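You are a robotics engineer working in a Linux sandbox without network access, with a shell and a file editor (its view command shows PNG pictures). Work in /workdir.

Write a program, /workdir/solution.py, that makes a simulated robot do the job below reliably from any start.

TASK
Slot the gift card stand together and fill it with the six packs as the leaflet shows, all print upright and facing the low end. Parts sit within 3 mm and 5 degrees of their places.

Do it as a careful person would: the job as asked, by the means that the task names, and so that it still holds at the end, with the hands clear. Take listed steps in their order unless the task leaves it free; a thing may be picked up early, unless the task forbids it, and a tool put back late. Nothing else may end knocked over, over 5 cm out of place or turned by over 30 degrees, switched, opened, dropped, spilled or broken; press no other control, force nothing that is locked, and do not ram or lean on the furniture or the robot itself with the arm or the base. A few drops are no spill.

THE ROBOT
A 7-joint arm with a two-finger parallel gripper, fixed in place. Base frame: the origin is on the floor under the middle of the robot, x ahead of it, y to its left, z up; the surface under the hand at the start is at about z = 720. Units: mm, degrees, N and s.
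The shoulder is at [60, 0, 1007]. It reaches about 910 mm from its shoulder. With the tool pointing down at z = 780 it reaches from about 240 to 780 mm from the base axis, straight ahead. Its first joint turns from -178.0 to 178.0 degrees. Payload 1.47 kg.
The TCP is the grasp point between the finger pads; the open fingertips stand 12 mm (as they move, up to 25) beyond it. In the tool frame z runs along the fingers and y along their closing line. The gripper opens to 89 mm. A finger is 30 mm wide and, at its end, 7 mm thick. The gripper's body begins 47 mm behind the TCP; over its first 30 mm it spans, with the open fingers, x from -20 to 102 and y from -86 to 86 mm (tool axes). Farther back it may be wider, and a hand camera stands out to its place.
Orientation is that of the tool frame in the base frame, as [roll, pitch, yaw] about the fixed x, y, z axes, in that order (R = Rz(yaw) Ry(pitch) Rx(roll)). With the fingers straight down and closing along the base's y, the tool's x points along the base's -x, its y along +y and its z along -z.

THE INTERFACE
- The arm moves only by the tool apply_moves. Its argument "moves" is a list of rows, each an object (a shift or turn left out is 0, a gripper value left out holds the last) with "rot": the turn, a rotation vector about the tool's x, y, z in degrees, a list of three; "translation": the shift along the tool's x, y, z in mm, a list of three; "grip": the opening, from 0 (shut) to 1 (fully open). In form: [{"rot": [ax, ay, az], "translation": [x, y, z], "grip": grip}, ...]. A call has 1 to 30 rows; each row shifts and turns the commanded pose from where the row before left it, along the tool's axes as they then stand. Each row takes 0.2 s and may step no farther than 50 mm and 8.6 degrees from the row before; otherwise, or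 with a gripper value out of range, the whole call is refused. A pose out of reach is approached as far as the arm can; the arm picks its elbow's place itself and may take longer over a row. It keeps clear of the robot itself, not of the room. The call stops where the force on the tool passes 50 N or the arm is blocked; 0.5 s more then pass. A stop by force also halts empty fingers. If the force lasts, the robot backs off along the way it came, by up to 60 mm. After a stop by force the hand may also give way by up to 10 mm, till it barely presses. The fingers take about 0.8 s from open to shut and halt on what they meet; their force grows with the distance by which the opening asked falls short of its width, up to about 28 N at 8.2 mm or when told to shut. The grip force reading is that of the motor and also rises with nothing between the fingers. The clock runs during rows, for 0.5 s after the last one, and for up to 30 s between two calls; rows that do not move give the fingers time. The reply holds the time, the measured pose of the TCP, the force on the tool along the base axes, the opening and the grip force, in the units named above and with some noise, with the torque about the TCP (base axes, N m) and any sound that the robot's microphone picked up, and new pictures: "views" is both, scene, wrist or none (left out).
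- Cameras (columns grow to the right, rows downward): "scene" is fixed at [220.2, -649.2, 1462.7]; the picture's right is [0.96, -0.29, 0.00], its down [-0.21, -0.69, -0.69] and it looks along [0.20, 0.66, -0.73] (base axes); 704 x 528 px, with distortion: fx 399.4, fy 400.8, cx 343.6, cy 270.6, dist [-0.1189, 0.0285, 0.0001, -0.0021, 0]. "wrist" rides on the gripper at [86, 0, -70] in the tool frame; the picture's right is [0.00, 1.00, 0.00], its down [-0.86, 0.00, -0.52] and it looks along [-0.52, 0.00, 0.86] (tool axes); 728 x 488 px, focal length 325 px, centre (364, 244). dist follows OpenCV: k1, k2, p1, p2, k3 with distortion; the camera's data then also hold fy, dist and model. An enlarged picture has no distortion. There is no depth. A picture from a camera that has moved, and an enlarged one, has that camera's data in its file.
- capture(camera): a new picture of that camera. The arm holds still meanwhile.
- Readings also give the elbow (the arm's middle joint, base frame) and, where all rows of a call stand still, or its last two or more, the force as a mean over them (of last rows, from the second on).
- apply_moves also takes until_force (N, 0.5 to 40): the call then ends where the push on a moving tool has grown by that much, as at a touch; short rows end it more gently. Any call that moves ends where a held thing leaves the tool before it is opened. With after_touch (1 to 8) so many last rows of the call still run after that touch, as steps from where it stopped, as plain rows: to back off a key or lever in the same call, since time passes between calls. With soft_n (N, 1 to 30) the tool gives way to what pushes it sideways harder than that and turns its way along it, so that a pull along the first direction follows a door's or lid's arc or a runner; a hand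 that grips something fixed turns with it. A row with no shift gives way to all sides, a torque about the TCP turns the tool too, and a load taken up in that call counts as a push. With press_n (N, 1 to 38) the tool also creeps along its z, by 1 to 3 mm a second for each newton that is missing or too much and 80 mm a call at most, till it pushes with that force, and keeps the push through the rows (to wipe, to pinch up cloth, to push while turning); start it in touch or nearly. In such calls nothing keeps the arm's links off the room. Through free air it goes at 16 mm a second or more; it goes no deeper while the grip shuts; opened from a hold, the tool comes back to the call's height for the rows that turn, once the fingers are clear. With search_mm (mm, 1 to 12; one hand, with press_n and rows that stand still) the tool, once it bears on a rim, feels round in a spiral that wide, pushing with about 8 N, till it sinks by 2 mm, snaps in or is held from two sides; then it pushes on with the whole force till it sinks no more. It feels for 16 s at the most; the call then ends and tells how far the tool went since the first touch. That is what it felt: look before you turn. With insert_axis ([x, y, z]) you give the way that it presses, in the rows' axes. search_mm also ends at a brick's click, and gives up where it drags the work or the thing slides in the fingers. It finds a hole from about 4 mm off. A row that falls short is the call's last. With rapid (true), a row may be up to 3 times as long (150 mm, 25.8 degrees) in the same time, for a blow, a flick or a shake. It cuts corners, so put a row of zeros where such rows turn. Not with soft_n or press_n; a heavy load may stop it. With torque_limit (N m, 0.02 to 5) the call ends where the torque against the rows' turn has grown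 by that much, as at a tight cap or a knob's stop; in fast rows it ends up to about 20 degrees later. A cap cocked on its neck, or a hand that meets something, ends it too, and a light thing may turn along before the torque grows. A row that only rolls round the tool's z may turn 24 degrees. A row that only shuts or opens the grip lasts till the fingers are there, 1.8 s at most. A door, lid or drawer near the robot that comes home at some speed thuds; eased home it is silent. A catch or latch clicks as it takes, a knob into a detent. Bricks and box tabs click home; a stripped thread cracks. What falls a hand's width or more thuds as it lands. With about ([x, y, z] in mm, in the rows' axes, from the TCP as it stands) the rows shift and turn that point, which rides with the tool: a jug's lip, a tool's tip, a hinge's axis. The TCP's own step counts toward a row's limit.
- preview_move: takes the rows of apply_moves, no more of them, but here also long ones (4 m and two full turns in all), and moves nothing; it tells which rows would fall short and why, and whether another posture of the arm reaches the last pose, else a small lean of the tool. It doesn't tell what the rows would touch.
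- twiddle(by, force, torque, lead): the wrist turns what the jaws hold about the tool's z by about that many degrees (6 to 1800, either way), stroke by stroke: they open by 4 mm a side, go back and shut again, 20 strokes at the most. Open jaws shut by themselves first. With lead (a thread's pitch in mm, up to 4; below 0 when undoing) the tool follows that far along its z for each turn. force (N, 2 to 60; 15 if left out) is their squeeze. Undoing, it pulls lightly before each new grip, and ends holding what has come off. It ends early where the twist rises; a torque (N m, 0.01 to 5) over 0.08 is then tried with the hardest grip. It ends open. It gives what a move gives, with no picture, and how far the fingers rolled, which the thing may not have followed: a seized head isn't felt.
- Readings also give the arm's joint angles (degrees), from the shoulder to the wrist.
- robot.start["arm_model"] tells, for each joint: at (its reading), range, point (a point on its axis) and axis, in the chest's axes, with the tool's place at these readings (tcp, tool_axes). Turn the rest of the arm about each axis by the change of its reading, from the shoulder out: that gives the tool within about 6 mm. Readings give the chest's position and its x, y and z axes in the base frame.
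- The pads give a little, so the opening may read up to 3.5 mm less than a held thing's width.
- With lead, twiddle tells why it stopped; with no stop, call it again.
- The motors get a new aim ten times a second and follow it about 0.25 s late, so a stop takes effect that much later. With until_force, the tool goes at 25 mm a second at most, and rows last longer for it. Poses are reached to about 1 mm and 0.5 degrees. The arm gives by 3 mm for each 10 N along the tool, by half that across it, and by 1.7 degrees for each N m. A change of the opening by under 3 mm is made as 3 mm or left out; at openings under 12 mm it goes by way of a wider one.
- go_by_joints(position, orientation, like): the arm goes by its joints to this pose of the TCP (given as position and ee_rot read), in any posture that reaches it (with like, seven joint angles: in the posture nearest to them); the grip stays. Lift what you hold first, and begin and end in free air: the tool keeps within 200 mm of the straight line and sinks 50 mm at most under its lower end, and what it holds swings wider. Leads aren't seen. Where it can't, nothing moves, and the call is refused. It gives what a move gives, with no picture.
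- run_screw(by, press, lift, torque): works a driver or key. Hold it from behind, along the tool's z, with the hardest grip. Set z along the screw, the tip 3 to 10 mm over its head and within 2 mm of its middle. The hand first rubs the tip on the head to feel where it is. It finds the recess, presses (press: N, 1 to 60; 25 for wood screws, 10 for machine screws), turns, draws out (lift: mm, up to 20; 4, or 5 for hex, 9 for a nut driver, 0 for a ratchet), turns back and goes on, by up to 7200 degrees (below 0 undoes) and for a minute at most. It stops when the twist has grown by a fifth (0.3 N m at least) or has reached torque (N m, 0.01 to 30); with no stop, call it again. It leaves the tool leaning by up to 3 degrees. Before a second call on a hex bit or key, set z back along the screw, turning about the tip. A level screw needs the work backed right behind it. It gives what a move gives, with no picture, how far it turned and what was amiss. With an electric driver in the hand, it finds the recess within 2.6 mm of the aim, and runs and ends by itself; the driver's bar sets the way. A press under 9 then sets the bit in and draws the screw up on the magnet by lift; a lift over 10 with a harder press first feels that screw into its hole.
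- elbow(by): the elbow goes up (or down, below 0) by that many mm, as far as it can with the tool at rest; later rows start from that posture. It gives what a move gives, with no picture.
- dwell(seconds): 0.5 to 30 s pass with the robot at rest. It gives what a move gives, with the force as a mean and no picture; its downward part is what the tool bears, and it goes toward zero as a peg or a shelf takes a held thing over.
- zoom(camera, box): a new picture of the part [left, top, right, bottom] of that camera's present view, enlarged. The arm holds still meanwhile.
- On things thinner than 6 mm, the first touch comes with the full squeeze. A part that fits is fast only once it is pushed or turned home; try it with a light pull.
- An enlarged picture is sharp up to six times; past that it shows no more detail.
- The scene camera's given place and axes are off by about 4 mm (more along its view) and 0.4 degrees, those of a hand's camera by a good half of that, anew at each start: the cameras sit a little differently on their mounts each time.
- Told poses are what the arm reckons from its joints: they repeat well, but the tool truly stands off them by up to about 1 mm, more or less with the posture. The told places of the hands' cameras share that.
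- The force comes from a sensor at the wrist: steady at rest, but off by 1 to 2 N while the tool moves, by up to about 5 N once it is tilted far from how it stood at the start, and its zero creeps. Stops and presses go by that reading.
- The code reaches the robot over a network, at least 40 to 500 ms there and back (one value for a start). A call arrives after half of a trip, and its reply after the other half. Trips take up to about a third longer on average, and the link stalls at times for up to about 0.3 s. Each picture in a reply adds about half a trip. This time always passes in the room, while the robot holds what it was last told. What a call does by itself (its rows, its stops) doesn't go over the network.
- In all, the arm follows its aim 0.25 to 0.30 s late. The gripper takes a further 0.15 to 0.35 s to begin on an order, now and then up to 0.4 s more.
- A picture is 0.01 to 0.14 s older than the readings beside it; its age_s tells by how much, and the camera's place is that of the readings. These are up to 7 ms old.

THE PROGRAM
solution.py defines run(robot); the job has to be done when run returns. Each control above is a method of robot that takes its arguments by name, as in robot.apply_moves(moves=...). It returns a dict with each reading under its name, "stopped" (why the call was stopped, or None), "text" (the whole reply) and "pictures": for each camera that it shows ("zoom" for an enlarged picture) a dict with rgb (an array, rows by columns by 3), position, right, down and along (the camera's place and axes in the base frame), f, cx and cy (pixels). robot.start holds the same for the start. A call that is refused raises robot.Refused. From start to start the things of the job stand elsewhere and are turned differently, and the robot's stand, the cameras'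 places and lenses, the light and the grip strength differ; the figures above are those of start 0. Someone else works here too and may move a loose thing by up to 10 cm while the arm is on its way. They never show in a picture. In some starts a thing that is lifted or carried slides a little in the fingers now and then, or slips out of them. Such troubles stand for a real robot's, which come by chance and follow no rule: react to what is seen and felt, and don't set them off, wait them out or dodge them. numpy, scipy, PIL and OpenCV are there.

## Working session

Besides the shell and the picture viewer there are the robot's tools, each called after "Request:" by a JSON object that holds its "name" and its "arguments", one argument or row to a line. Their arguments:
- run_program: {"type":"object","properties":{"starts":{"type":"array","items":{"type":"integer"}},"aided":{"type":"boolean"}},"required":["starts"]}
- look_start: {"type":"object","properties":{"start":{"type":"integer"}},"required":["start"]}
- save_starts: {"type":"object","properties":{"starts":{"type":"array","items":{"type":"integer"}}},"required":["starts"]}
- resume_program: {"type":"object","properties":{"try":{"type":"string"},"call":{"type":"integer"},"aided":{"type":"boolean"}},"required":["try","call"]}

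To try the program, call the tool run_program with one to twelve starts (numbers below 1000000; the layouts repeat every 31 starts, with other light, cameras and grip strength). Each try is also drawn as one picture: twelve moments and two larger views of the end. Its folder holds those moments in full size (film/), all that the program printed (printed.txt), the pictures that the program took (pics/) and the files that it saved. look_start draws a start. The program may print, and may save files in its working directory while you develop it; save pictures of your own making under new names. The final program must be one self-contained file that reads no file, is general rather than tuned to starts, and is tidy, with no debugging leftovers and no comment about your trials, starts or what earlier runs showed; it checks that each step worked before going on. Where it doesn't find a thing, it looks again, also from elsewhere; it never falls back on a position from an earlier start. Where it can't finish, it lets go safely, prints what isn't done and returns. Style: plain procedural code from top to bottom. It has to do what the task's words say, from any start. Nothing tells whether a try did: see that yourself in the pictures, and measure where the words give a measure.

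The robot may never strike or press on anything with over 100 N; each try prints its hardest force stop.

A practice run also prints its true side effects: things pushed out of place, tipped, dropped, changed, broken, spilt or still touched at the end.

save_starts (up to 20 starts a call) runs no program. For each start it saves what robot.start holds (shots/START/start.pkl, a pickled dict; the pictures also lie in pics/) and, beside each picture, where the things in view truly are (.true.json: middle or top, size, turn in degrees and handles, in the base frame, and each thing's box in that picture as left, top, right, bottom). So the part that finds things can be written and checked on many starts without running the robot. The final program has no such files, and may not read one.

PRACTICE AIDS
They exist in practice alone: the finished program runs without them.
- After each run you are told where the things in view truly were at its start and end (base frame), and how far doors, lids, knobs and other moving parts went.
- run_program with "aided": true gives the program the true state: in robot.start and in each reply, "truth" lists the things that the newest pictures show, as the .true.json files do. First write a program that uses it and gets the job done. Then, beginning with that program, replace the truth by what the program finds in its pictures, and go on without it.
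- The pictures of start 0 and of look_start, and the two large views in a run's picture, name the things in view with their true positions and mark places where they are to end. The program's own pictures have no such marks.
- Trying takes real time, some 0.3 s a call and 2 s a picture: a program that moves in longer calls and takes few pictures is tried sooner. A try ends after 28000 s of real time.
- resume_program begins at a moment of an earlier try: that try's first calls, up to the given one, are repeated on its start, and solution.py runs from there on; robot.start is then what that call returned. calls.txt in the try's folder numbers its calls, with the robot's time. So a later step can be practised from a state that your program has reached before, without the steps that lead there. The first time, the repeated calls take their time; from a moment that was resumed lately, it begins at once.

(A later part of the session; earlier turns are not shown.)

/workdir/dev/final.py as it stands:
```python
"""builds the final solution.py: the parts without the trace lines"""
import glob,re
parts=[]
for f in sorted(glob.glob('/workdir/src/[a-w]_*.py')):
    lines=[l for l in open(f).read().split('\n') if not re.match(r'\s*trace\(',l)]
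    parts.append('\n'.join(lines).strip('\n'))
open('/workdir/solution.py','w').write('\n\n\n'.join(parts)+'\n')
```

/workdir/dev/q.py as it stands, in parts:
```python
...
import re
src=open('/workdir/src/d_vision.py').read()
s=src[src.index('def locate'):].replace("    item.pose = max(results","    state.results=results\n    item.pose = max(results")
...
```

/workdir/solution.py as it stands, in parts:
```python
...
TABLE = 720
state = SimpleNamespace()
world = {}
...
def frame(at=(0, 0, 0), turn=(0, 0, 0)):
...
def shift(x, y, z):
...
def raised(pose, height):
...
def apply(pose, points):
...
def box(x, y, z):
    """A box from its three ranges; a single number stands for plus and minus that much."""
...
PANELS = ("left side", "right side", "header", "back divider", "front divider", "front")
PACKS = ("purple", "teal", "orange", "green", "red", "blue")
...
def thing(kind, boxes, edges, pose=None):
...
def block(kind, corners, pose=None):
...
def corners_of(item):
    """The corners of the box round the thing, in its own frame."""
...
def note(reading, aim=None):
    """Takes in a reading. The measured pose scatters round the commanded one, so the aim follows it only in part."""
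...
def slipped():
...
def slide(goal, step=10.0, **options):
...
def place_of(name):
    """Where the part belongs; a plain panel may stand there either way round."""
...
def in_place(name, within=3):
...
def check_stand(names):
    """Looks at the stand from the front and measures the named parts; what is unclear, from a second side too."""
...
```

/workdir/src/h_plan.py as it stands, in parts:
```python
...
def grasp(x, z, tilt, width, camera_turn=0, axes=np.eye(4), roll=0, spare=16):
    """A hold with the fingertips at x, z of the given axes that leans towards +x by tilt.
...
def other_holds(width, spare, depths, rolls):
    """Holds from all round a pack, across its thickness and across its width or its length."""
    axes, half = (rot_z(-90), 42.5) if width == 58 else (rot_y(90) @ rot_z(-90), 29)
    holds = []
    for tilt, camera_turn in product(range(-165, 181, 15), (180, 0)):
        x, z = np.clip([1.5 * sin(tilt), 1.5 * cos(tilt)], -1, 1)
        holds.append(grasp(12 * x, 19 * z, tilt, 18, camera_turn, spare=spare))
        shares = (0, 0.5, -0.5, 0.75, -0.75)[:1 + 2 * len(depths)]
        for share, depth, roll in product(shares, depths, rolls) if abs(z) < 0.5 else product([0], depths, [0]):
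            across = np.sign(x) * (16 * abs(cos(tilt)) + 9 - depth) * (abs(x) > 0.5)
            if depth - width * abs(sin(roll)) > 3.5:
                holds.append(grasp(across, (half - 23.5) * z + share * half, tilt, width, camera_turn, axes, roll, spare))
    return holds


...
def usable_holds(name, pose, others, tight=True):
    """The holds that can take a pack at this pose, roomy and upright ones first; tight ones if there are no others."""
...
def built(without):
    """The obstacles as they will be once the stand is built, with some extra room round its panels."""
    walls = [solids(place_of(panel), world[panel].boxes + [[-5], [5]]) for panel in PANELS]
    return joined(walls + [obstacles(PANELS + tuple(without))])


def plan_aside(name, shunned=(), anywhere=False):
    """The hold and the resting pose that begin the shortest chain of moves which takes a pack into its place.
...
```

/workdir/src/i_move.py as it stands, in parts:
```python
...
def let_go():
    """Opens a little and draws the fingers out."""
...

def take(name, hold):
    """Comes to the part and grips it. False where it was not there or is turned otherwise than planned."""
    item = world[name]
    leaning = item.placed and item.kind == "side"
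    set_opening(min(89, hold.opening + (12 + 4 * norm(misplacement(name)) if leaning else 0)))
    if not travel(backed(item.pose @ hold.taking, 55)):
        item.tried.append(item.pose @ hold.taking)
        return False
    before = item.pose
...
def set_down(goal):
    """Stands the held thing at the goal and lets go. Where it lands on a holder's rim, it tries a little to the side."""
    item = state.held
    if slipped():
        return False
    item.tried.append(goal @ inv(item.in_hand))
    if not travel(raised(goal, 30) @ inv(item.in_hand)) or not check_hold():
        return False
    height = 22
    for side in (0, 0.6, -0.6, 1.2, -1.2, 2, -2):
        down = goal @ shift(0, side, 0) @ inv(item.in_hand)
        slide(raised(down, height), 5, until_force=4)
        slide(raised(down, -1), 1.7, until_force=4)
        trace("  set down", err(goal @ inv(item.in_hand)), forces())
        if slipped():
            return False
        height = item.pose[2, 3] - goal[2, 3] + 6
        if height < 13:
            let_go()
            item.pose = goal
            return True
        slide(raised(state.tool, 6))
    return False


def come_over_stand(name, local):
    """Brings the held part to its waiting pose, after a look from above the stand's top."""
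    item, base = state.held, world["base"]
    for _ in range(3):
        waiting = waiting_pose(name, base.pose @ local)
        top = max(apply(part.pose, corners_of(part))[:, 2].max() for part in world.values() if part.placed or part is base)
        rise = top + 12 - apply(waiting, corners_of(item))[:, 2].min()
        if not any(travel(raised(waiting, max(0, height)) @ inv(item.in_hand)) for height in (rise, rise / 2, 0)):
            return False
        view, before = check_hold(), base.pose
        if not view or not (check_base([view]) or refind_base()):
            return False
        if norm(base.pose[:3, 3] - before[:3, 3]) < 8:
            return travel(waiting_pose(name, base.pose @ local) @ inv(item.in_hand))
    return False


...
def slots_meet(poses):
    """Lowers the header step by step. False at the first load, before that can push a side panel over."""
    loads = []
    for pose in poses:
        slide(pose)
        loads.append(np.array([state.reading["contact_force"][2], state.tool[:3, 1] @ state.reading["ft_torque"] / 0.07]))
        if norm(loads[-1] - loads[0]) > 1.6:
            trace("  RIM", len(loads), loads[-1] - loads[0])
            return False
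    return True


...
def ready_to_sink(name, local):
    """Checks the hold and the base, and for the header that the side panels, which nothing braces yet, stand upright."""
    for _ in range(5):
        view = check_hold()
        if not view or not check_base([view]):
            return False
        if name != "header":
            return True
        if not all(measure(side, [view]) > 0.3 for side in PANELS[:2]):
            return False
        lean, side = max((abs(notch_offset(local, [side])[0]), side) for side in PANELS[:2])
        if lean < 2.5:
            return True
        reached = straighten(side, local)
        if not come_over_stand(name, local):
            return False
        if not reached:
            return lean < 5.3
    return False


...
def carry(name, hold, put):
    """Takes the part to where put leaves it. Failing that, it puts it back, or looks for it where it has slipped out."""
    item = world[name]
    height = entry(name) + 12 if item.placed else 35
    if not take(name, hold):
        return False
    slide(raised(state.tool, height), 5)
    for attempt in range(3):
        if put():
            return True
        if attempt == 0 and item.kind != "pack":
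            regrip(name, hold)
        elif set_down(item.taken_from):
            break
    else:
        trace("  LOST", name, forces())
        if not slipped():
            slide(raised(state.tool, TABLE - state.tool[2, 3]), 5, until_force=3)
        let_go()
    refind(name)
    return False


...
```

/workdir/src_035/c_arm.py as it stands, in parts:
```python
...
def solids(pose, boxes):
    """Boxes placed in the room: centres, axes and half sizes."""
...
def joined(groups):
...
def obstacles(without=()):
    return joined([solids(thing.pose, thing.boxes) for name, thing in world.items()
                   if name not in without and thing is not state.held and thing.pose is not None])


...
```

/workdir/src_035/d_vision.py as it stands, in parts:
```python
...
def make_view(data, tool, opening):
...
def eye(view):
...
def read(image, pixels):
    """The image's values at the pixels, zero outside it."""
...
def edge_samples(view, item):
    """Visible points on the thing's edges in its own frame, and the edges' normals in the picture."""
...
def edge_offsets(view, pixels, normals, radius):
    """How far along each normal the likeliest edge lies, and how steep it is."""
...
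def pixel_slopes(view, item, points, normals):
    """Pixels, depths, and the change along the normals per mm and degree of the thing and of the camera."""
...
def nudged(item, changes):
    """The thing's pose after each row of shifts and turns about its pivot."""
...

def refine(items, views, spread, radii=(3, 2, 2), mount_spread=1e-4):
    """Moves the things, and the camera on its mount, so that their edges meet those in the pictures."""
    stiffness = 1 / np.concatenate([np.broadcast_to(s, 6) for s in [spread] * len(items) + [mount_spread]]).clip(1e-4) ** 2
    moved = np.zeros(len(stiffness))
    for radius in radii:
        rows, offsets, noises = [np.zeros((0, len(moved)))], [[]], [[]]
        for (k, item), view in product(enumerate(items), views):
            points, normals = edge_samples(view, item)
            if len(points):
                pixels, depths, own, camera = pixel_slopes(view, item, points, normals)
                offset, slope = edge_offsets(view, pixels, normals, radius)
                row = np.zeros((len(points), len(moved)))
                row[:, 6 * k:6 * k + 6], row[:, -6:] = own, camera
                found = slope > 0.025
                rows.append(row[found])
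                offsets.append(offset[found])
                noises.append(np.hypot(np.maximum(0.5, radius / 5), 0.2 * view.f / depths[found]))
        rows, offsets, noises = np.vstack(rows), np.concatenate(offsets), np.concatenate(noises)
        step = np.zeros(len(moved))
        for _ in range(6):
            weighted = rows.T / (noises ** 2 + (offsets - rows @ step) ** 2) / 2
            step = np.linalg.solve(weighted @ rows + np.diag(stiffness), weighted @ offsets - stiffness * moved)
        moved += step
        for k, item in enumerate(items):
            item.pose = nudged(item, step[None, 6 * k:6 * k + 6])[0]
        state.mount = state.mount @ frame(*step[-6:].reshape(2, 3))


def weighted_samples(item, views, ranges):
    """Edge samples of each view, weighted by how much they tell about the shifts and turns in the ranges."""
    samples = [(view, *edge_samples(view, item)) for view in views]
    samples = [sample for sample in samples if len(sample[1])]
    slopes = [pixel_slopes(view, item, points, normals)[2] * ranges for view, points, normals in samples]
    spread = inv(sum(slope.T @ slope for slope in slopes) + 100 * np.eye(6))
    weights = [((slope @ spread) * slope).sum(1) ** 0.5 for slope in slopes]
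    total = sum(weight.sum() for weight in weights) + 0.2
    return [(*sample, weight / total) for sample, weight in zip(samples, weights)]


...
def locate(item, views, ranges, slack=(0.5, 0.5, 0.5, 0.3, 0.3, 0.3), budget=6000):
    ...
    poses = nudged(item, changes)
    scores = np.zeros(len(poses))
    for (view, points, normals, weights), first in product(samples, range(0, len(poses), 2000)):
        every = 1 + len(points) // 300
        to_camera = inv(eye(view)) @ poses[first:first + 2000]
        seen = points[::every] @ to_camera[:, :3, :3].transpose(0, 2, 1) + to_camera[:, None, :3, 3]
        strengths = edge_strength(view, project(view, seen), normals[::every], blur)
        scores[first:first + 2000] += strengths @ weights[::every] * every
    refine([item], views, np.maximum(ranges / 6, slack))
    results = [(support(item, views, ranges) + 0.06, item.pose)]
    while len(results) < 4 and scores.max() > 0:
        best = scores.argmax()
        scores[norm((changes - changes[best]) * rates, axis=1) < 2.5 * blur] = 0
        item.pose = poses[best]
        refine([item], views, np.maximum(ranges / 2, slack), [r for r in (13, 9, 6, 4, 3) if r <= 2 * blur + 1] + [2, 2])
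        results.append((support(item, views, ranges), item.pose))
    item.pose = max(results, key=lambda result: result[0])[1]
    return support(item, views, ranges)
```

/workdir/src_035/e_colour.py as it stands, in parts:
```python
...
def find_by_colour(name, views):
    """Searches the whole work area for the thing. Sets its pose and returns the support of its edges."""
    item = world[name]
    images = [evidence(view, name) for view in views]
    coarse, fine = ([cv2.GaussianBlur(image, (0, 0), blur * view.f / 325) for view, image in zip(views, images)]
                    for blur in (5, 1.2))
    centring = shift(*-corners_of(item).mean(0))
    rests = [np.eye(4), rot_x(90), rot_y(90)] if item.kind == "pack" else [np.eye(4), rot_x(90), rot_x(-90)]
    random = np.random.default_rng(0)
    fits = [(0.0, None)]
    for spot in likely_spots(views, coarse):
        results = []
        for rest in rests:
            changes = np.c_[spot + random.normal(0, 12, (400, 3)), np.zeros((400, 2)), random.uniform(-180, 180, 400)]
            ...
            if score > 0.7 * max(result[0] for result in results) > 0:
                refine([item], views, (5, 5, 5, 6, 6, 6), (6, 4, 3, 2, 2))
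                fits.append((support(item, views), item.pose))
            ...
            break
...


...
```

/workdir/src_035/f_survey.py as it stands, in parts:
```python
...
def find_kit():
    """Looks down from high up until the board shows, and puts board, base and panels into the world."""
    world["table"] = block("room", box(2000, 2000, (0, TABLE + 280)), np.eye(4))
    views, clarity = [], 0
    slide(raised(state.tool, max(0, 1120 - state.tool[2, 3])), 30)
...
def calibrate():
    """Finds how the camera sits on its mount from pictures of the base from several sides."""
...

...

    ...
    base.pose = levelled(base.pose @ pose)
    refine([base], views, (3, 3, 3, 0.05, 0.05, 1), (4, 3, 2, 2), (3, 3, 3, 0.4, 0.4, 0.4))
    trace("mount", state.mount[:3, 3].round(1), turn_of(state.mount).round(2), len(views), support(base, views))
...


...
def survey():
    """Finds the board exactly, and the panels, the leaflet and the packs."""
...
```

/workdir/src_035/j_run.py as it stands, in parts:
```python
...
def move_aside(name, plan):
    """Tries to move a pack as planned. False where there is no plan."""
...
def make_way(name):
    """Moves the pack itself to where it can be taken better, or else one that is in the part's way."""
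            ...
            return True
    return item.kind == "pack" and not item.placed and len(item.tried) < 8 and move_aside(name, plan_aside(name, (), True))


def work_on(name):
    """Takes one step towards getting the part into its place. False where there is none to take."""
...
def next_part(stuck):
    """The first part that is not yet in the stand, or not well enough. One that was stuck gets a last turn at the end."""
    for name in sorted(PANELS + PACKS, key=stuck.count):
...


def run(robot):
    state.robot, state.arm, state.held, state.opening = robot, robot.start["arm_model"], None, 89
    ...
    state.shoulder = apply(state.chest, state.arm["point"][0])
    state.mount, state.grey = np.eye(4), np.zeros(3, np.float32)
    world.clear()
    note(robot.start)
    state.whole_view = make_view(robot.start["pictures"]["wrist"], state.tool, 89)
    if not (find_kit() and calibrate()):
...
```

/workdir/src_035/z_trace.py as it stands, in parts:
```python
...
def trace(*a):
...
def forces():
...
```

```bash
cd /workdir; python3 - <<'EOF'
def sub(f,a,b,n=1):
    s=open(f).read(); assert s.count(a)==n,(f,a,s.count(a)); open(f,'w').write(s.replace(a,b))
s=open('src/d_vision.py').read()
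a=s.index('def refine('); b=s.index('def weighted_samples')
s=s[:a]+'''def refine(item, views, spread, radii=(3, 2, 2), mount_spread=(0,) * 6):
    """Moves the thing, and the camera on its mount, so that the thing's edges meet those in the pictures."""
    stiffness = 1 / np.r_[spread, mount_spread].clip(1e-4) ** 2
    moved = np.zeros(12)
    for radius in radii:
        rows, offsets, noises = [np.zeros((0, 12))], [[]], [[]]
        for view in views:
            points, normals = edge_samples(view, item)
            if len(points):
                pixels, depths, own, camera = pixel_slopes(view, item, points, normals)
                offset, slope = edge_offsets(view, pixels, normals, radius)
                found = slope > 0.025
                rows.append(np.c_[own, camera][found])
                offsets.append(offset[found])
                noises.append(np.hypot(np.maximum(0.5, radius / 5), 0.2 * view.f / depths[found]))
        rows, offsets, noises = np.vstack(rows), np.concatenate(offsets), np.concatenate(noises)
        step = np.zeros(12)
        for _ in range(6):
            weighted = rows.T / (noises ** 2 + (offsets - rows @ step) ** 2) / 2
            step = np.linalg.solve(weighted @ rows + np.diag(stiffness), weighted @ offsets - stiffness * moved)
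        moved += step
        item.pose = nudged(item, step[None, :6])[0]
        state.mount = state.mount @ frame(step[6:9], step[9:])


'''+s[b:]
open('src/d_vision.py','w').write(s)
sub('src/d_vision.py','refine([item], views, np.maximum(ranges / 6, slack))','refine(item, views, np.maximum(ranges / 6, slack))')
sub('src/d_vision.py','''        refine([item], views, np.maximum(ranges / 2, slack), [r for r in (13, 9, 6, 4, 3) if r <= 2 * blur + 1] + [2, 2])
''','''        radii = [radius for radius in (13, 9, 6, 4, 3) if radius <= 2 * blur + 1] + [2, 2]
        refine(item, views, np.maximum(ranges / 2, slack), radii)
''')
sub('src/e_colour.py','refine([item],','refine(item,')
sub('src/f_survey.py','refine([base],','refine(base,')
sub('src/h_plan.py','''                holds.append(grasp(across, (half - 23.5) * z + share * half, tilt, width, camera_turn, axes, roll, spare))
''','''                along = (half - 23.5) * z + share * half
                holds.append(grasp(across, along, tilt, width, camera_turn, axes, roll, spare))
''')
sub('src/i_move.py','''"""Stands the held thing at the goal and lets go. Where it lands on a holder's rim, it tries a little to the side."""''','''"""Stands the held thing at the goal and lets go. Where it lands on a rim, it tries a little to the side."""''')
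sub('src/i_move.py','''        top = max(apply(part.pose, corners_of(part))[:, 2].max() for part in world.values() if part.placed or part is base)
''','''        standing = [base] + [part for part in world.values() if part.placed]
        top = max(apply(part.pose, corners_of(part))[:, 2].max() for part in standing)
''')
sub('src/i_move.py','''        loads.append(np.array([state.reading["contact_force"][2], state.tool[:3, 1] @ state.reading["ft_torque"] / 0.07]))
''','''        force, torque = state.reading["contact_force"], state.reading["ft_torque"]
        loads.append(np.array([force[2], state.tool[:3, 1] @ torque / 0.07]))
''')
sub('src/i_move.py','''"""Checks the hold and the base, and for the header that the side panels, which nothing braces yet, stand upright."""''','''"""Checks the hold and the base, and for the header that the side panels, still unbraced, stand upright."""''')
sub('src/i_move.py','''"""Takes the part to where put leaves it. Failing that, it puts it back, or looks for it where it has slipped out."""''','''"""Takes the part to where put leaves it. Failing that, it puts it back, or looks for it if it has slipped out."""''')
sub('src/i_move.py','''        trace("  LOST", name, forces())
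        if not slipped():
            slide(raised(state.tool, TABLE - state.tool[2, 3]), 5, until_force=3)
        let_go()
''','''        trace("  LOST", name, forces())
        give_up_hold()
''')
sub('src/i_move.py','''def take(name, hold):''','''def give_up_hold():
    """Lowers what is still in the fingers until it touches, and lets go there."""
    if not slipped():
        slide(raised(state.tool, TABLE - state.tool[2, 3]), 5, until_force=3)
    let_go()


def take(name, hold):''')
sub('src/j_run.py','''    return item.kind == "pack" and not item.placed and len(item.tried) < 8 and move_aside(name, plan_aside(name, (), True))
''','''    worth_moving = item.kind == "pack" and not item.placed and len(item.tried) < 8
    return worth_moving and move_aside(name, plan_aside(name, (), True))
''')
sub('src/j_run.py','''"""The first part that is not yet in the stand, or not well enough. One that was stuck gets a last turn at the end."""''','''"""The first part that is not in the stand, or not well enough. One that was stuck gets a last turn at the end."""''')
s=open('src/j_run.py').read()
s=s[:s.index('def run(robot):')]+'''def build_and_fill():
    """Frees the packs that the stand would wall in, then puts in part after part till a last look finds all right."""
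    for name in PACKS * 2:
        if world[name].pose is not None and not usable_holds(name, world[name].pose, built(PACKS), False):
            make_way(name)
    stuck = []
    for _ in range(70):
        if not next_part(stuck):
            check_stand(PANELS + PACKS)
        name = next_part(stuck)
        if name and not work_on(name):
            stuck.append(name)
        if not name or (name in stuck and name in PANELS and not world[name].placed):
            return


def run(robot):
    state.robot, state.arm, state.held, state.opening = robot, robot.start["arm_model"], None, 89
    state.chest = shift(*robot.start["chest position"])
    state.shoulder = apply(state.chest, state.arm["point"][0])
    note(robot.start)
    state.whole_view = make_view(robot.start["pictures"]["wrist"], state.tool, 89)
    try:
        if any(find_kit() and calibrate() for _ in range(2)):
            survey()
            build_and_fill()
        else:
            print("The stand's base was not found.")
    except robot.Refused as refusal:
        print("A call was refused:", refusal)
    if state.held:
        give_up_hold()
    slide(raised(state.tool, max(0, TABLE + 300 - state.tool[2, 3])), 20, until_force=10)
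    missing = [name for name in PANELS + PACKS if name not in world or not in_place(name)]
    print("Not in place: " + ", ".join(missing) if missing else "The stand is built and filled.")


'''
open('src/j_run.py','w').write(s)
sub('src/f_survey.py','''    world["table"] = block("room", box(2000, 2000, (0, TABLE + 280)), np.eye(4))
''','''    state.mount, state.grey = np.eye(4), np.zeros(3, np.float32)
    world.clear()
    world["table"] = block("room", box(2000, 2000, (0, TABLE + 280)), np.eye(4))
''')
sub('src/f_survey.py','''puts board, base and panels into the world."""''','''puts board and base into the world."""''')
EOF
python3 dev/final.py; python3 -m py_compile solution.py; awk 'length>120{print FNR": "$0}' solution.py
cat > dev/lint.py <<'EOF'
import ast,builtins,symtable,sys
src=open('/workdir/solution.py').read(); tree=ast.parse(src)
loads=[n.id for n in ast.walk(tree) if isinstance(n,ast.Name) and isinstance(n.ctx,ast.Load)]
top=set()
for n in tree.body:
    if isinstance(n,ast.FunctionDef): top.add(n.name)
    elif isinstance(n,ast.Assign): top|={t.id for t in n.targets}
    elif isinstance(n,(ast.Import,ast.ImportFrom)): top|={a.asname or a.name for a in n.names}
print('unused top',[t for t in top if t not in loads])
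def walk(t):
    for s in t.get_symbols():
        if s.is_global() and s.is_referenced() and s.get_name() not in top and not hasattr(builtins,s.get_name()): print('undefined',t.get_name(),s.get_name())
    for c in t.get_children(): walk(c)
walk(symtable.symtable(src,'s','exec'))
for f in ast.walk(tree):
    if isinstance(f,ast.FunctionDef):
        st={n.id for n in ast.walk(f) if isinstance(n,ast.Name) and isinstance(n.ctx,ast.Store)}|{a.arg for a in f.args.args}
        ld={n.id for n in ast.walk(f) if isinstance(n,ast.Name) and isinstance(n.ctx,ast.Load)}
        if st-ld-{'_'}: print('unused local',f.name,st-ld-{'_'})
        if (st&top): print('shadows',f.name,st&top)
attrs={n.attr for n in ast.walk(tree) if isinstance(n,ast.Attribute) and isinstance(n.ctx,ast.Store)}-{n.attr for n in ast.walk(tree) if isinstance(n,ast.Attribute) and isinstance(n.ctx,ast.Load)}
print('attrs never read',attrs)
EOF
python3 dev/lint.py; grep -n "#" solution.py
```

```text
unused top ['run']
shadows obstacles {'thing'}
shadows built {'panel'}
attrs never read set()
21:# ---------------------------------------------------------------- poses
98:# ---------------------------------------------------------------- the things
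203:# ---------------------------------------------------------------- arm and hand
342:# ---------------------------------------------------------------- moving
469:# ---------------------------------------------------------------- pictures
536:# ---------------------------------------------------------------- fitting edges
675:# ---------------------------------------------------------------- finding by colour
848:# ---------------------------------------------------------------- looking round
850:# Two rounds of views: the spot on the board, and the side and the pitch from which to look at it.
1012:# ---------------------------------------------------------------- keeping track
1122:# ---------------------------------------------------------------- checking the hold
1238:# ---------------------------------------------------------------- choosing holds
1421:# ---------------------------------------------------------------- taking and placing
1701:# ---------------------------------------------------------------- the job
```

```bash
cd /workdir; python3 - <<'EOF'
def sub(f,a,b,n=1):
    s=open(f).read(); assert s.count(a)==n,(f,a,s.count(a)); open(f,'w').write(s.replace(a,b))
sub('src/c_arm.py','''    return joined([solids(thing.pose, thing.boxes) for name, thing in world.items()
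                   if name not in without and thing is not state.held and thing.pose is not None])''','''    return joined([solids(item.pose, item.boxes) for name, item in world.items()
                   if name not in without and item is not state.held and item.pose is not None])''')
sub('src/h_plan.py','''[solids(place_of(panel), world[panel].boxes + [[-5], [5]]) for panel in PANELS]''','''[solids(place_of(name), world[name].boxes + [[-5], [5]]) for name in PANELS]''')
EOF
python3 dev/final.py; python3 dev/lint.py; python3 -m py_compile solution.py; tail -45 solution.py
```

```text
unused top ['run']
attrs never read set()
        item = world[name]
        if item.kind in ("header", "pack"):
            within = 2 if item.nudges < 3 else 7
        else:
            within = 7 if world["header"].placed else 3
        if stuck.count(name) < 2 and not in_place(name, within):
            return name
    return None


def build_and_fill():
    """Frees the packs that the stand would wall in, then puts in part after part till a last look finds all right."""
    for name in PACKS * 2:
        if world[name].pose is not None and not usable_holds(name, world[name].pose, built(PACKS), False):
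            make_way(name)
    stuck = []
    for _ in range(70):
        if not next_part(stuck):
            check_stand(PANELS + PACKS)
        name = next_part(stuck)
        if name and not work_on(name):
            stuck.append(name)
        if not name or (name in stuck and name in PANELS and not world[name].placed):
            return


def run(robot):
    state.robot, state.arm, state.held, state.opening = robot, robot.start["arm_model"], None, 89
    state.chest = shift(*robot.start["chest position"])
    state.shoulder = apply(state.chest, state.arm["point"][0])
    note(robot.start)
    state.whole_view = make_view(robot.start["pictures"]["wrist"], state.tool, 89)
    try:
        if any(find_kit() and calibrate() for _ in range(2)):
            survey()
            build_and_fill()
        else:
            print("The stand's base was not found.")
    except robot.Refused as refusal:
        print("A call was refused:", refusal)
    if state.held:
        give_up_hold()
    slide(raised(state.tool, max(0, TABLE + 300 - state.tool[2, 3])), 20, until_force=10)
    missing = [name for name in PANELS + PACKS if name not in world or not in_place(name)]
    print("Not in place: " + ", ".join(missing) if missing else "The stand is built and filled.")
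```

Request:
{"name": "run_program", "arguments": {
  "starts": [112,113,114,115,116,117,118,119,120,121,122,123],
  "aided": false
}}

```text
start 112: the program ran to its end; ended at 800 s after 405 calls; force stops 0; side effects: none; picture: runs/036_start112/film.png
truly, at the start (base frame, mm): stepped side panel middle [470.0, -305.0, 789.0], turned -90.0 degrees; stepped side panel middle [470.0, -351.0, 789.0], turned -90.0 degrees; low front panel middle [470.0, -397.0, 747.0], turned -180.0 degrees; divider panel middle [470.0, -443.0, 761.0], turned -180.0 degrees; divider panel middle [470.0, -489.0, 761.0], turned -180.0 degrees; tall header panel middle [470.0, -535.0, 805.0], turned -180.0 degrees; gift card pack middle [568.0, 117.0, 771.0], turned -64.0 degrees; gift card pack middle [654.0, 48.0, 771.0], turned -175.0 degrees; gift card pack middle [414.0, 2.0, 771.0], turned 50.0 degrees; gift card pack middle [649.0, -44.0, 771.0], turned -151.0 degrees; gift card pack middle [386.0, 157.0, 771.0], turned -102.0 degrees; gift card pack middle [570.0, 40.0, 771.0], turned 77.0 degrees; stepped stand base middle [510.0, -175.0, 771.0], turned -90.0 degrees; card stand kit board middle [510.0, -175.0, 732.0], turned -90.0 degrees
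truly, at the end (base frame, mm): stepped side panel middle [510.0, -101.0, 797.0], turned -90.0 degrees; stepped side panel middle [509.0, -249.0, 797.0], turned -90.0 degrees; low front panel middle [471.0, -175.0, 763.0], turned -90.0 degrees; divider panel middle [496.0, -175.0, 777.0], turned 90.0 degrees; divider panel middle [523.0, -174.0, 805.0], turned 90.0 degrees; tall header panel middle [549.0, -174.0, 877.0], turned -90.0 degrees; gift card pack middle [483.0, -136.0, 787.0], turned -90.0 degrees; gift card pack middle [484.0, -215.0, 787.0], turned -90.0 degrees; gift card pack middle [510.0, -135.0, 815.0], turned -90.0 degrees; gift card pack middle [510.0, -214.0, 815.0], turned -89.0 degrees; gift card pack middle [535.0, -135.0, 843.0], turned -90.0 degrees; gift card pack middle [536.0, -216.0, 843.0], turned -90.0 degrees; stepped stand base middle [510.0, -175.0, 771.0], turned -90.0 degrees; card stand kit board middle [510.0, -175.0, 732.0], turned -90.0 degrees
The stand is built and filled.

start 113: the program ran to its end; ended at 900 s after 510 calls; force stops 0; side effects: none; picture: runs/036_start113/film.png
truly, at the start (base frame, mm): stepped side panel middle [470.0, -305.0, 789.0], turned -90.0 degrees; stepped side panel middle [470.0, -351.0, 789.0], turned -90.0 degrees; low front panel middle [470.0, -397.0, 747.0], turned -180.0 degrees; divider panel middle [470.0, -443.0, 761.0], turned -180.0 degrees; divider panel middle [470.0, -489.0, 761.0], turned -180.0 degrees; tall header panel middle [470.0, -535.0, 805.0], turned -180.0 degrees; gift card pack middle [642.0, 27.0, 771.0], turned -158.0 degrees; gift card pack middle [704.0, 141.0, 729.0], turned -26.0 degrees; gift card pack middle [387.0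, 48.0, 771.0], turned -174.0 degrees; gift card pack middle [624.0, -93.0, 771.0], turned 95.0 degrees; gift card pack middle [388.0, -87.0, 771.0], turned -112.0 degrees; gift card pack middle [647.0, 183.0, 771.0], turned -27.0 degrees; stepped stand base middle [510.0, -175.0, 771.0], turned -90.0 degrees; card stand kit board middle [510.0, -175.0, 732.0], turned -90.0 degrees
truly, at the end (base frame, mm): stepped side panel middle [509.0, -102.0, 797.0], turned -90.0 degrees; stepped side panel middle [510.0, -250.0, 797.0], turned -90.0 degrees; low front panel middle [471.0, -177.0, 763.0], turned -90.0 degrees; divider panel middle [496.0, -177.0, 777.0], turned 90.0 degrees; divider panel middle [522.0, -177.0, 805.0], turned 90.0 degrees; tall header panel middle [549.0, -176.0, 877.0], turned -90.0 degrees; gift card pack middle [485.0, -136.0, 787.0], turned -90.0 degrees; gift card pack middle [484.0, -215.0, 787.0], turned -90.0 degrees; gift card pack middle [510.0, -135.0, 815.0], turned -90.0 degrees; gift card pack middle [509.0, -215.0, 815.0], turned -90.0 degrees; gift card pack middle [537.0, -136.0, 843.0], turned -90.0 degrees; gift card pack middle [536.0, -217.0, 843.0], turned -90.0 degrees; stepped stand base middle [510.0, -175.0, 771.0], turned -90.0 degrees; card stand kit board middle [510.0, -175.0, 732.0], turned -90.0 degrees
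The stand is built and filled.

start 114: the program ran to its end; ended at 1333 s after 686 calls; force stops 0; side effects: none; picture: runs/036_start114/film.png
truly, at the start (base frame, mm): stepped side panel middle [548.0, 187.0, 789.0], turned -45.0 degrees; stepped side panel middle [581.0, 155.0, 789.0], turned -45.0 degrees; low front panel middle [613.0, 122.0, 747.0], turned -135.0 degrees; divider panel middle [646.0, 90.0, 761.0], turned -135.0 degrees; divider panel middle [678.0, 57.0, 761.0], turned -135.0 degrees; tall header panel middle [711.0, 25.0, 805.0], turned -135.0 degrees; gift card pack middle [324.0, 577.0, 771.0], turned -112.0 degrees; gift card pack middle [407.0, 464.0, 771.0], turned 31.0 degrees; gift card pack middle [134.0, 567.0, 729.0], turned 53.0 degrees; gift card pack middle [455.0, 539.0, 771.0], turned -79.0 degrees; gift card pack middle [307.0, 294.0, 771.0], turned -110.0 degrees; gift card pack middle [500.0, 472.0, 771.0], turned -82.0 degrees; stepped stand base middle [484.0, 307.0, 771.0], turned -45.0 degrees; card stand kit board middle [484.0, 307.0, 732.0], turned -45.0 degrees
truly, at the end (base frame, mm): stepped side panel middle [432.0, 359.0, 797.0], turned -45.0 degrees; stepped side panel middle [537.0, 255.0, 797.0], turned -45.0 degrees; low front panel middle [457.0, 279.0, 763.0], turned -45.0 degrees; divider panel middle [475.0, 297.0, 777.0], turned -45.0 degrees; divider panel middle [493.0, 315.0, 805.0], turned -45.0 degrees; tall header panel middle [512.0, 335.0, 877.0], turned -45.0 degrees; gift card pack middle [437.0, 317.0, 787.0], turned -45.0 degrees; gift card pack middle [494.0, 260.0, 787.0], turned -45.0 degrees; gift card pack middle [455.0, 335.0, 815.0], turned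 -45.0 degrees; gift card pack middle [513.0, 279.0, 815.0], turned -45.0 degrees; gift card pack middle [474.0, 354.0, 843.0], turned -45.0 degrees; gift card pack middle [531.0, 297.0, 843.0], turned -44.0 degrees; stepped stand base middle [484.0, 307.0, 771.0], turned -45.0 degrees; card stand kit board middle [484.0, 307.0, 732.0], turned -45.0 degrees
The stand is built and filled.

start 115: the program ran to its end; ended at 820 s after 460 calls; force stops 0; side effects: none; picture: runs/036_start115/film.png
truly, at the start (base frame, mm): stepped side panel middle [470.0, -305.0, 789.0], turned -90.0 degrees; stepped side panel middle [470.0, -351.0, 789.0], turned -90.0 degrees; low front panel middle [470.0, -397.0, 747.0], turned 180.0 degrees; divider panel middle [470.0, -443.0, 761.0], turned 180.0 degrees; divider panel middle [470.0, -489.0, 761.0], turned 180.0 degrees; tall header panel middle [470.0, -535.0, 805.0], turned 180.0 degrees; gift card pack middle [660.0, 243.0, 734.0], turned 135.0 degrees; gift card pack middle [653.0, -88.0, 771.0], turned 56.0 degrees; gift card pack middle [427.0, -35.0, 771.0], turned -19.0 degrees; gift card pack middle [683.0, 154.0, 762.0], turned 113.0 degrees; gift card pack middle [402.0, -121.0, 771.0], turned 24.0 degrees; gift card pack middle [490.0, 101.0, 771.0], turned -164.0 degrees
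truly, at the end (base frame, mm): stepped side panel middle [509.0, -101.0, 797.0], turned -90.0 degrees; stepped side panel middle [510.0, -249.0, 797.0], turned -90.0 degrees; low front panel middle [471.0, -175.0, 763.0], turned -90.0 degrees; divider panel middle [496.0, -174.0, 777.0], turned -90.0 degrees; divider panel middle [522.0, -175.0, 805.0], turned 90.0 degrees; tall header panel middle [549.0, -175.0, 877.0], turned -90.0 degrees; gift card pack middle [483.0, -136.0, 787.0], turned -90.0 degrees; gift card pack middle [484.0, -216.0, 787.0], turned -90.0 degrees; gift card pack middle [510.0, -135.0, 815.0], turned -90.0 degrees; gift card pack middle [509.0, -215.0, 815.0], turned -90.0 degrees; gift card pack middle [535.0, -135.0, 843.0], turned -90.0 degrees; gift card pack middle [535.0, -215.0, 843.0], turned -90.0 degrees; stepped stand base middle [510.0, -175.0, 771.0], turned -90.0 degrees; card stand kit board middle [510.0, -175.0, 732.0], turned -90.0 degrees
The stand is built and filled.

start 116: the program ran to its end; ended at 988 s after 505 calls; force stops 0; side effects: none; picture: runs/036_start116/film.png
truly, at the start (base frame, mm): stepped side panel middle [583.0, 223.0, 789.0], turned -45.0 degrees; stepped side panel middle [616.0, 190.0, 789.0], turned -45.0 degrees; low front panel middle [648.0, 158.0, 747.0], turned -135.0 degrees; divider panel middle [681.0, 125.0, 761.0], turned -135.0 degrees; divider panel middle [713.0, 92.0, 761.0], turned -135.0 degrees; tall header panel middle [746.0, 60.0, 805.0], turned -135.0 degrees; gift card pack middle [477.0, 546.0, 771.0], turned 84.0 degrees; gift card pack middle [400.0, 426.0, 771.0], turned -169.0 degrees; gift card pack middle [298.0, 417.0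, 771.0], turned -30.0 degrees; gift card pack middle [551.0, 464.0, 771.0], turned 119.0 degrees; gift card pack middle [337.0, 346.0, 771.0], turned -161.0 degrees; gift card pack middle [377.0, 602.0, 771.0], turned -171.0 degrees; stepped stand base middle [520.0, 343.0, 771.0], turned -45.0 degrees; card stand kit board middle [520.0, 343.0, 732.0], turned -45.0 degrees
truly, at the end (base frame, mm): stepped side panel middle [468.0, 394.0, 797.0], turned -45.0 degrees; stepped side panel middle [573.0, 290.0, 797.0], turned -45.0 degrees; low front panel middle [493.0, 315.0, 763.0], turned -45.0 degrees; divider panel middle [511.0, 333.0, 777.0], turned -45.0 degrees; divider panel middle [529.0, 351.0, 805.0], turned 135.0 degrees; tall header panel middle [548.0, 370.0, 877.0], turned -45.0 degrees; gift card pack middle [473.0, 353.0, 787.0], turned -45.0 degrees; gift card pack middle [530.0, 296.0, 787.0], turned -45.0 degrees; gift card pack middle [491.0, 371.0, 815.0], turned -45.0 degrees; gift card pack middle [548.0, 314.0, 815.0], turned -45.0 degrees; gift card pack middle [511.0, 389.0, 843.0], turned -45.0 degrees; gift card pack middle [567.0, 333.0, 843.0], turned -45.0 degrees; stepped stand base middle [520.0, 343.0, 771.0], turned -45.0 degrees; card stand kit board middle [520.0, 343.0, 732.0], turned -45.0 degrees
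The stand is built and filled.

start 117: the program ran to its end; ended at 929 s after 511 calls; force stops 0; side effects: none; picture: runs/036_start117/film.png
truly, at the start (base frame, mm): stepped side panel middle [513.0, 293.0, 789.0], turned -45.0 degrees; stepped side panel middle [545.0, 261.0, 789.0], turned -45.0 degrees; low front panel middle [578.0, 228.0, 747.0], turned -135.0 degrees; divider panel middle [610.0, 196.0, 761.0], turned -135.0 degrees; divider panel middle [643.0, 163.0, 761.0], turned -135.0 degrees; tall header panel middle [675.0, 131.0, 805.0], turned -135.0 degrees; gift card pack middle [306.0, 511.0, 771.0], turned 33.0 degrees; gift card pack middle [552.0, 589.0, 734.0], turned 177.0 degrees; gift card pack middle [142.0, 556.0, 771.0], turned 130.0 degrees; gift card pack middle [282.0, 646.0, 771.0], turned 4.0 degrees; gift card pack middle [273.0, 409.0, 771.0], turned 35.0 degrees; gift card pack middle [478.0, 567.0, 771.0], turned -49.0 degrees
truly, at the end (base frame, mm): stepped side panel middle [397.0, 465.0, 797.0], turned -45.0 degrees; stepped side panel middle [501.0, 360.0, 797.0], turned -45.0 degrees; low front panel middle [422.0, 385.0, 763.0], turned -45.0 degrees; divider panel middle [440.0, 404.0, 777.0], turned -45.0 degrees; divider panel middle [458.0, 422.0, 805.0], turned -45.0 degrees; tall header panel middle [477.0, 440.0, 877.0], turned -45.0 degrees; gift card pack middle [401.0, 423.0, 787.0], turned -45.0 degrees; gift card pack middle [460.0, 366.0, 787.0], turned -45.0 degrees; gift card pack middle [420.0, 442.0, 815.0], turned -45.0 degrees; gift card pack middle [477.0, 384.0, 815.0], turned -46.0 degrees; gift card pack middle [439.0, 460.0, 843.0], turned -45.0 degrees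; gift card pack middle [495.0, 403.0, 843.0], turned -45.0 degrees; stepped stand base middle [449.0, 413.0, 771.0], turned -45.0 degrees; card stand kit board middle [449.0, 414.0, 732.0], turned -45.0 degrees
The stand is built and filled.

start 118: the program ran to its end; ended at 1515 s after 776 calls; force stops 0; side effects: none; picture: runs/036_start118/film.png
truly, at the start (base frame, mm): stepped side panel middle [513.0, 293.0, 789.0], turned -45.0 degrees; stepped side panel middle [545.0, 261.0, 789.0], turned -45.0 degrees; low front panel middle [578.0, 228.0, 747.0], turned -135.0 degrees; divider panel middle [610.0, 196.0, 761.0], turned -135.0 degrees; divider panel middle [643.0, 163.0, 761.0], turned -135.0 degrees; tall header panel middle [675.0, 131.0, 805.0], turned -135.0 degrees; gift card pack middle [186.0, 734.0, 734.0], turned 101.0 degrees; gift card pack middle [383.0, 638.0, 771.0], turned -91.0 degrees; gift card pack middle [171.0, 506.0, 771.0], turned 55.0 degrees; gift card pack middle [305.0, 661.0, 771.0], turned 116.0 degrees; gift card pack middle [265.0, 484.0, 771.0], turned -23.0 degrees; gift card pack middle [330.0, 551.0, 771.0], turned 52.0 degrees; stepped stand base middle [449.0, 414.0, 771.0], turned -45.0 degrees; card stand kit board middle [449.0, 414.0, 732.0], turned -45.0 degrees
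truly, at the end (base frame, mm): stepped side panel middle [397.0, 465.0, 797.0], turned -45.0 degrees; stepped side panel middle [502.0, 360.0, 797.0], turned -45.0 degrees; low front panel middle [422.0, 385.0, 763.0], turned -45.0 degrees; divider panel middle [440.0, 403.0, 777.0], turned -45.0 degrees; divider panel middle [459.0, 422.0, 805.0], turned -46.0 degrees; tall header panel middle [477.0, 441.0, 877.0], turned -45.0 degrees; gift card pack middle [403.0, 423.0, 787.0], turned -45.0 degrees; gift card pack middle [458.0, 366.0, 787.0], turned -45.0 degrees; gift card pack middle [421.0, 440.0, 815.0], turned -45.0 degrees; gift card pack middle [478.0, 385.0, 815.0], turned -45.0 degrees; gift card pack middle [440.0, 460.0, 843.0], turned -45.0 degrees; gift card pack middle [496.0, 403.0, 843.0], turned -45.0 degrees; stepped stand base middle [449.0, 413.0, 771.0], turned -45.0 degrees; card stand kit board middle [449.0, 414.0, 732.0], turned -45.0 degrees
truly, parts that move: embossing roller carrier plate slides from 0 (shut) to 250 (open) mm: 0 at the start, 0 to 0 on the way, 0 at the end
The stand is built and filled.

start 119: the program ran to its end; ended at 1202 s after 545 calls; force stops 0; side effects: none; picture: runs/036_start119/film.png
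truly, at the start (base frame, mm): stepped side panel middle [548.0, 258.0, 789.0], turned -45.0 degrees; stepped side panel middle [581.0, 225.0, 789.0], turned -45.0 degrees; low front panel middle [613.0, 193.0, 747.0], turned -135.0 degrees; divider panel middle [646.0, 160.0, 761.0], turned -135.0 degrees; divider panel middle [678.0, 128.0, 761.0], turned -135.0 degrees; tall header panel middle [711.0, 95.0, 805.0], turned -135.0 degrees; gift card pack middle [477.0, 520.0, 771.0], turned 140.0 degrees; gift card pack middle [217.0, 626.0, 771.0], turned -117.0 degrees; gift card pack middle [118.0, 612.0, 729.0], turned -154.0 degrees; gift card pack middle [433.0, 716.0, 762.0], turned 65.0 degrees; gift card pack middle [262.0, 448.0, 771.0], turned 45.0 degrees; gift card pack middle [352.0, 517.0, 771.0], turned 72.0 degrees
truly, at the end (base frame, mm): stepped side panel middle [432.0, 430.0, 797.0], turned -45.0 degrees; stepped side panel middle [537.0, 325.0, 797.0], turned -45.0 degrees; low front panel middle [457.0, 349.0, 763.0], turned -45.0 degrees; divider panel middle [476.0, 367.0, 777.0], turned -45.0 degrees; divider panel middle [494.0, 386.0, 805.0], turned -45.0 degrees; tall header panel middle [511.0, 404.0, 877.0], turned -45.0 degrees; gift card pack middle [437.0, 388.0, 787.0], turned -45.0 degrees; gift card pack middle [494.0, 331.0, 787.0], turned -45.0 degrees; gift card pack middle [457.0, 405.0, 815.0], turned -45.0 degrees; gift card pack middle [513.0, 349.0, 815.0], turned -45.0 degrees; gift card pack middle [474.0, 424.0, 843.0], turned -45.0 degrees; gift card pack middle [531.0, 368.0, 843.0], turned -45.0 degrees; stepped stand base middle [485.0, 378.0, 771.0], turned -45.0 degrees; card stand kit board middle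 [485.0, 378.0, 732.0], turned -45.0 degrees
The stand is built and filled.

start 120: the program ran to its end; ended at 930 s after 543 calls; force stops 0; side effects: none; picture: runs/036_start120/film.png
truly, at the start (base frame, mm): stepped side panel middle [548.0, 187.0, 789.0], turned -45.0 degrees; stepped side panel middle [581.0, 155.0, 789.0], turned -45.0 degrees; low front panel middle [613.0, 122.0, 747.0], turned -135.0 degrees; divider panel middle [646.0, 90.0, 761.0], turned -135.0 degrees; divider panel middle [678.0, 57.0, 761.0], turned -135.0 degrees; tall header panel middle [711.0, 25.0, 805.0], turned -135.0 degrees; gift card pack middle [241.0, 580.0, 771.0], turned 67.0 degrees; gift card pack middle [324.0, 423.0, 771.0], turned -128.0 degrees; gift card pack middle [200.0, 455.0, 771.0], turned 76.0 degrees; gift card pack middle [513.0, 446.0, 771.0], turned -113.0 degrees; gift card pack middle [142.0, 512.0, 762.0], turned -130.0 degrees; gift card pack middle [416.0, 447.0, 771.0], turned 122.0 degrees; stepped stand base middle [484.0, 307.0, 771.0], turned -45.0 degrees; card stand kit board middle [484.0, 307.0, 732.0], turned -45.0 degrees
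truly, at the end (base frame, mm): stepped side panel middle [433.0, 359.0, 797.0], turned -45.0 degrees; stepped side panel middle [537.0, 255.0, 797.0], turned -45.0 degrees; low front panel middle [457.0, 279.0, 763.0], turned -45.0 degrees; divider panel middle [476.0, 298.0, 777.0], turned -45.0 degrees; divider panel middle [494.0, 316.0, 805.0], turned -45.0 degrees; tall header panel middle [513.0, 334.0, 877.0], turned -45.0 degrees; gift card pack middle [438.0, 316.0, 787.0], turned -45.0 degrees; gift card pack middle [495.0, 262.0, 787.0], turned -45.0 degrees; gift card pack middle [456.0, 335.0, 815.0], turned -45.0 degrees; gift card pack middle [513.0, 279.0, 815.0], turned -45.0 degrees; gift card pack middle [475.0, 354.0, 843.0], turned -46.0 degrees; gift card pack middle [531.0, 298.0, 843.0], turned -45.0 degrees; stepped stand base middle [484.0, 308.0, 771.0], turned -45.0 degrees; card stand kit board middle [484.0, 308.0, 732.0], turned -45.0 degrees
The stand is built and filled.

start 121: the program ran to its end; ended at 940 s after 528 calls; force stops 0; side effects: none; picture: runs/036_start121/film.png
truly, at the start (base frame, mm): stepped side panel middle [470.0, -305.0, 789.0], turned -90.0 degrees; stepped side panel middle [470.0, -351.0, 789.0], turned -90.0 degrees; low front panel middle [470.0, -397.0, 747.0], turned 180.0 degrees; divider panel middle [470.0, -443.0, 761.0], turned 180.0 degrees; divider panel middle [470.0, -489.0, 761.0], turned 180.0 degrees; tall header panel middle [470.0, -535.0, 805.0], turned 180.0 degrees; gift card pack middle [520.0, 261.0, 729.0], turned 164.0 degrees; gift card pack middle [658.0, 220.0, 762.0], turned 122.0 degrees; gift card pack middle [426.0, 184.0, 771.0],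 turned -176.0 degrees; gift card pack middle [717.0, 80.0, 729.0], turned 109.0 degrees; gift card pack middle [420.0, -33.0, 771.0], turned -54.0 degrees; gift card pack middle [627.0, -177.0, 771.0], turned 135.0 degrees
truly, at the end (base frame, mm): stepped side panel middle [509.0, -101.0, 797.0], turned -90.0 degrees; stepped side panel middle [509.0, -249.0, 797.0], turned -90.0 degrees; low front panel middle [470.0, -176.0, 763.0], turned -90.0 degrees; divider panel middle [496.0, -176.0, 777.0], turned -90.0 degrees; divider panel middle [523.0, -176.0, 805.0], turned 90.0 degrees; tall header panel middle [548.0, -175.0, 877.0], turned -90.0 degrees; gift card pack middle [483.0, -136.0, 787.0], turned -90.0 degrees; gift card pack middle [484.0, -215.0, 787.0], turned -90.0 degrees; gift card pack middle [510.0, -135.0, 815.0], turned -90.0 degrees; gift card pack middle [510.0, -215.0, 815.0], turned -91.0 degrees; gift card pack middle [535.0, -136.0, 843.0], turned -90.0 degrees; gift card pack middle [536.0, -215.0, 843.0], turned -90.0 degrees; stepped stand base middle [510.0, -175.0, 771.0], turned -90.0 degrees; card stand kit board middle [510.0, -175.0, 732.0], turned -90.0 degrees
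truly, parts that move: embossing roller carrier plate slides from 0 (shut) to 250 (open) mm: 0 at the start, 0 to 0 on the way, 0 at the end
The stand is built and filled.

start 122: the program ran to its end; ended at 1247 s after 602 calls; force stops 0; side effects: none; picture: runs/036_start122/film.png
truly, at the start (base frame, mm): stepped side panel middle [619.0, 117.0, 789.0], turned -45.0 degrees; stepped side panel middle [651.0, 84.0, 789.0], turned -45.0 degrees; low front panel middle [684.0, 51.0, 747.0], turned -135.0 degrees; divider panel middle [716.0, 19.0, 761.0], turned -135.0 degrees; divider panel middle [749.0, -14.0, 761.0], turned -135.0 degrees; tall header panel middle [781.0, -46.0, 805.0], turned -135.0 degrees; gift card pack middle [430.0, 379.0, 771.0], turned 11.0 degrees; gift card pack middle [577.0, 490.0, 762.0], turned 96.0 degrees; gift card pack middle [253.0, 397.0, 771.0], turned 133.0 degrees; gift card pack middle [420.0, 510.0, 771.0], turned 115.0 degrees; gift card pack middle [393.0, 331.0, 771.0], turned -33.0 degrees; gift card pack middle [490.0, 435.0, 771.0], turned 120.0 degrees; stepped stand base middle [555.0, 237.0, 771.0], turned -45.0 degrees; card stand kit board middle [555.0, 237.0, 732.0], turned -45.0 degrees
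truly, at the end (base frame, mm): stepped side panel middle [502.0, 289.0, 797.0], turned -45.0 degrees; stepped side panel middle [606.0, 184.0, 797.0], turned -45.0 degrees; low front panel middle [526.0, 210.0, 763.0], turned -45.0 degrees; divider panel middle [545.0, 228.0, 789.0], turned -45.0 degrees; divider panel middle [564.0, 246.0, 805.0], turned 135.0 degrees; tall header panel middle [581.0, 264.0, 877.0], turned -45.0 degrees; gift card pack middle [508.0, 247.0, 787.0], turned -45.0 degrees; gift card pack middle [565.0, 190.0, 787.0], turned -45.0 degrees; gift card pack middle [526.0, 264.0, 815.0], turned -45.0 degrees; gift card pack middle [584.0, 208.0, 815.0], turned -45.0 degrees; gift card pack middle [545.0, 283.0, 843.0], turned -45.0 degrees; gift card pack middle [601.0, 226.0, 843.0], turned -45.0 degrees; stepped stand base middle [555.0, 237.0, 771.0], turned -45.0 degrees; card stand kit board middle [555.0, 237.0, 732.0], turned -45.0 degrees
Not in place: front divider

start 123: the program ran to its end; ended at 778 s after 446 calls; force stops 0; side effects: none; picture: runs/036_start123/film.png
truly, at the start (base frame, mm): stepped side panel middle [548.0, 187.0, 789.0], turned -45.0 degrees; stepped side panel middle [581.0, 155.0, 789.0], turned -45.0 degrees; low front panel middle [613.0, 122.0, 747.0], turned -135.0 degrees; divider panel middle [646.0, 90.0, 761.0], turned -135.0 degrees; divider panel middle [678.0, 57.0, 761.0], turned -135.0 degrees; tall header panel middle [711.0, 25.0, 805.0], turned -135.0 degrees; gift card pack middle [233.0, 549.0, 771.0], turned -59.0 degrees; gift card pack middle [581.0, 402.0, 771.0], turned -30.0 degrees; gift card pack middle [350.0, 254.0, 771.0], turned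 -178.0 degrees; gift card pack middle [496.0, 423.0, 771.0], turned -38.0 degrees; gift card pack middle [178.0, 479.0, 771.0], turned 134.0 degrees; gift card pack middle [463.0, 467.0, 771.0], turned -132.0 degrees; stepped stand base middle [484.0, 307.0, 771.0], turned -45.0 degrees; card stand kit board middle [484.0, 307.0, 732.0], turned -45.0 degrees
truly, at the end (base frame, mm): stepped side panel middle [432.0, 359.0, 797.0], turned -45.0 degrees; stepped side panel middle [537.0, 254.0, 797.0], turned -45.0 degrees; low front panel middle [457.0, 278.0, 763.0], turned -45.0 degrees; divider panel middle [475.0, 297.0, 777.0], turned -45.0 degrees; divider panel middle [493.0, 316.0, 805.0], turned -45.0 degrees; tall header panel middle [512.0, 335.0, 877.0], turned -45.0 degrees; gift card pack middle [437.0, 317.0, 787.0], turned -45.0 degrees; gift card pack middle [494.0, 260.0, 787.0], turned -45.0 degrees; gift card pack middle [456.0, 335.0, 815.0], turned -45.0 degrees; gift card pack middle [513.0, 279.0, 815.0], turned -45.0 degrees; gift card pack middle [475.0, 354.0, 843.0], turned -46.0 degrees; gift card pack middle [531.0, 297.0, 843.0], turned -45.0 degrees; stepped stand base middle [484.0, 308.0, 771.0], turned -45.0 degrees; card stand kit board middle [484.0, 308.0, 732.0], turned -45.0 degrees
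The stand is built and filled.
```

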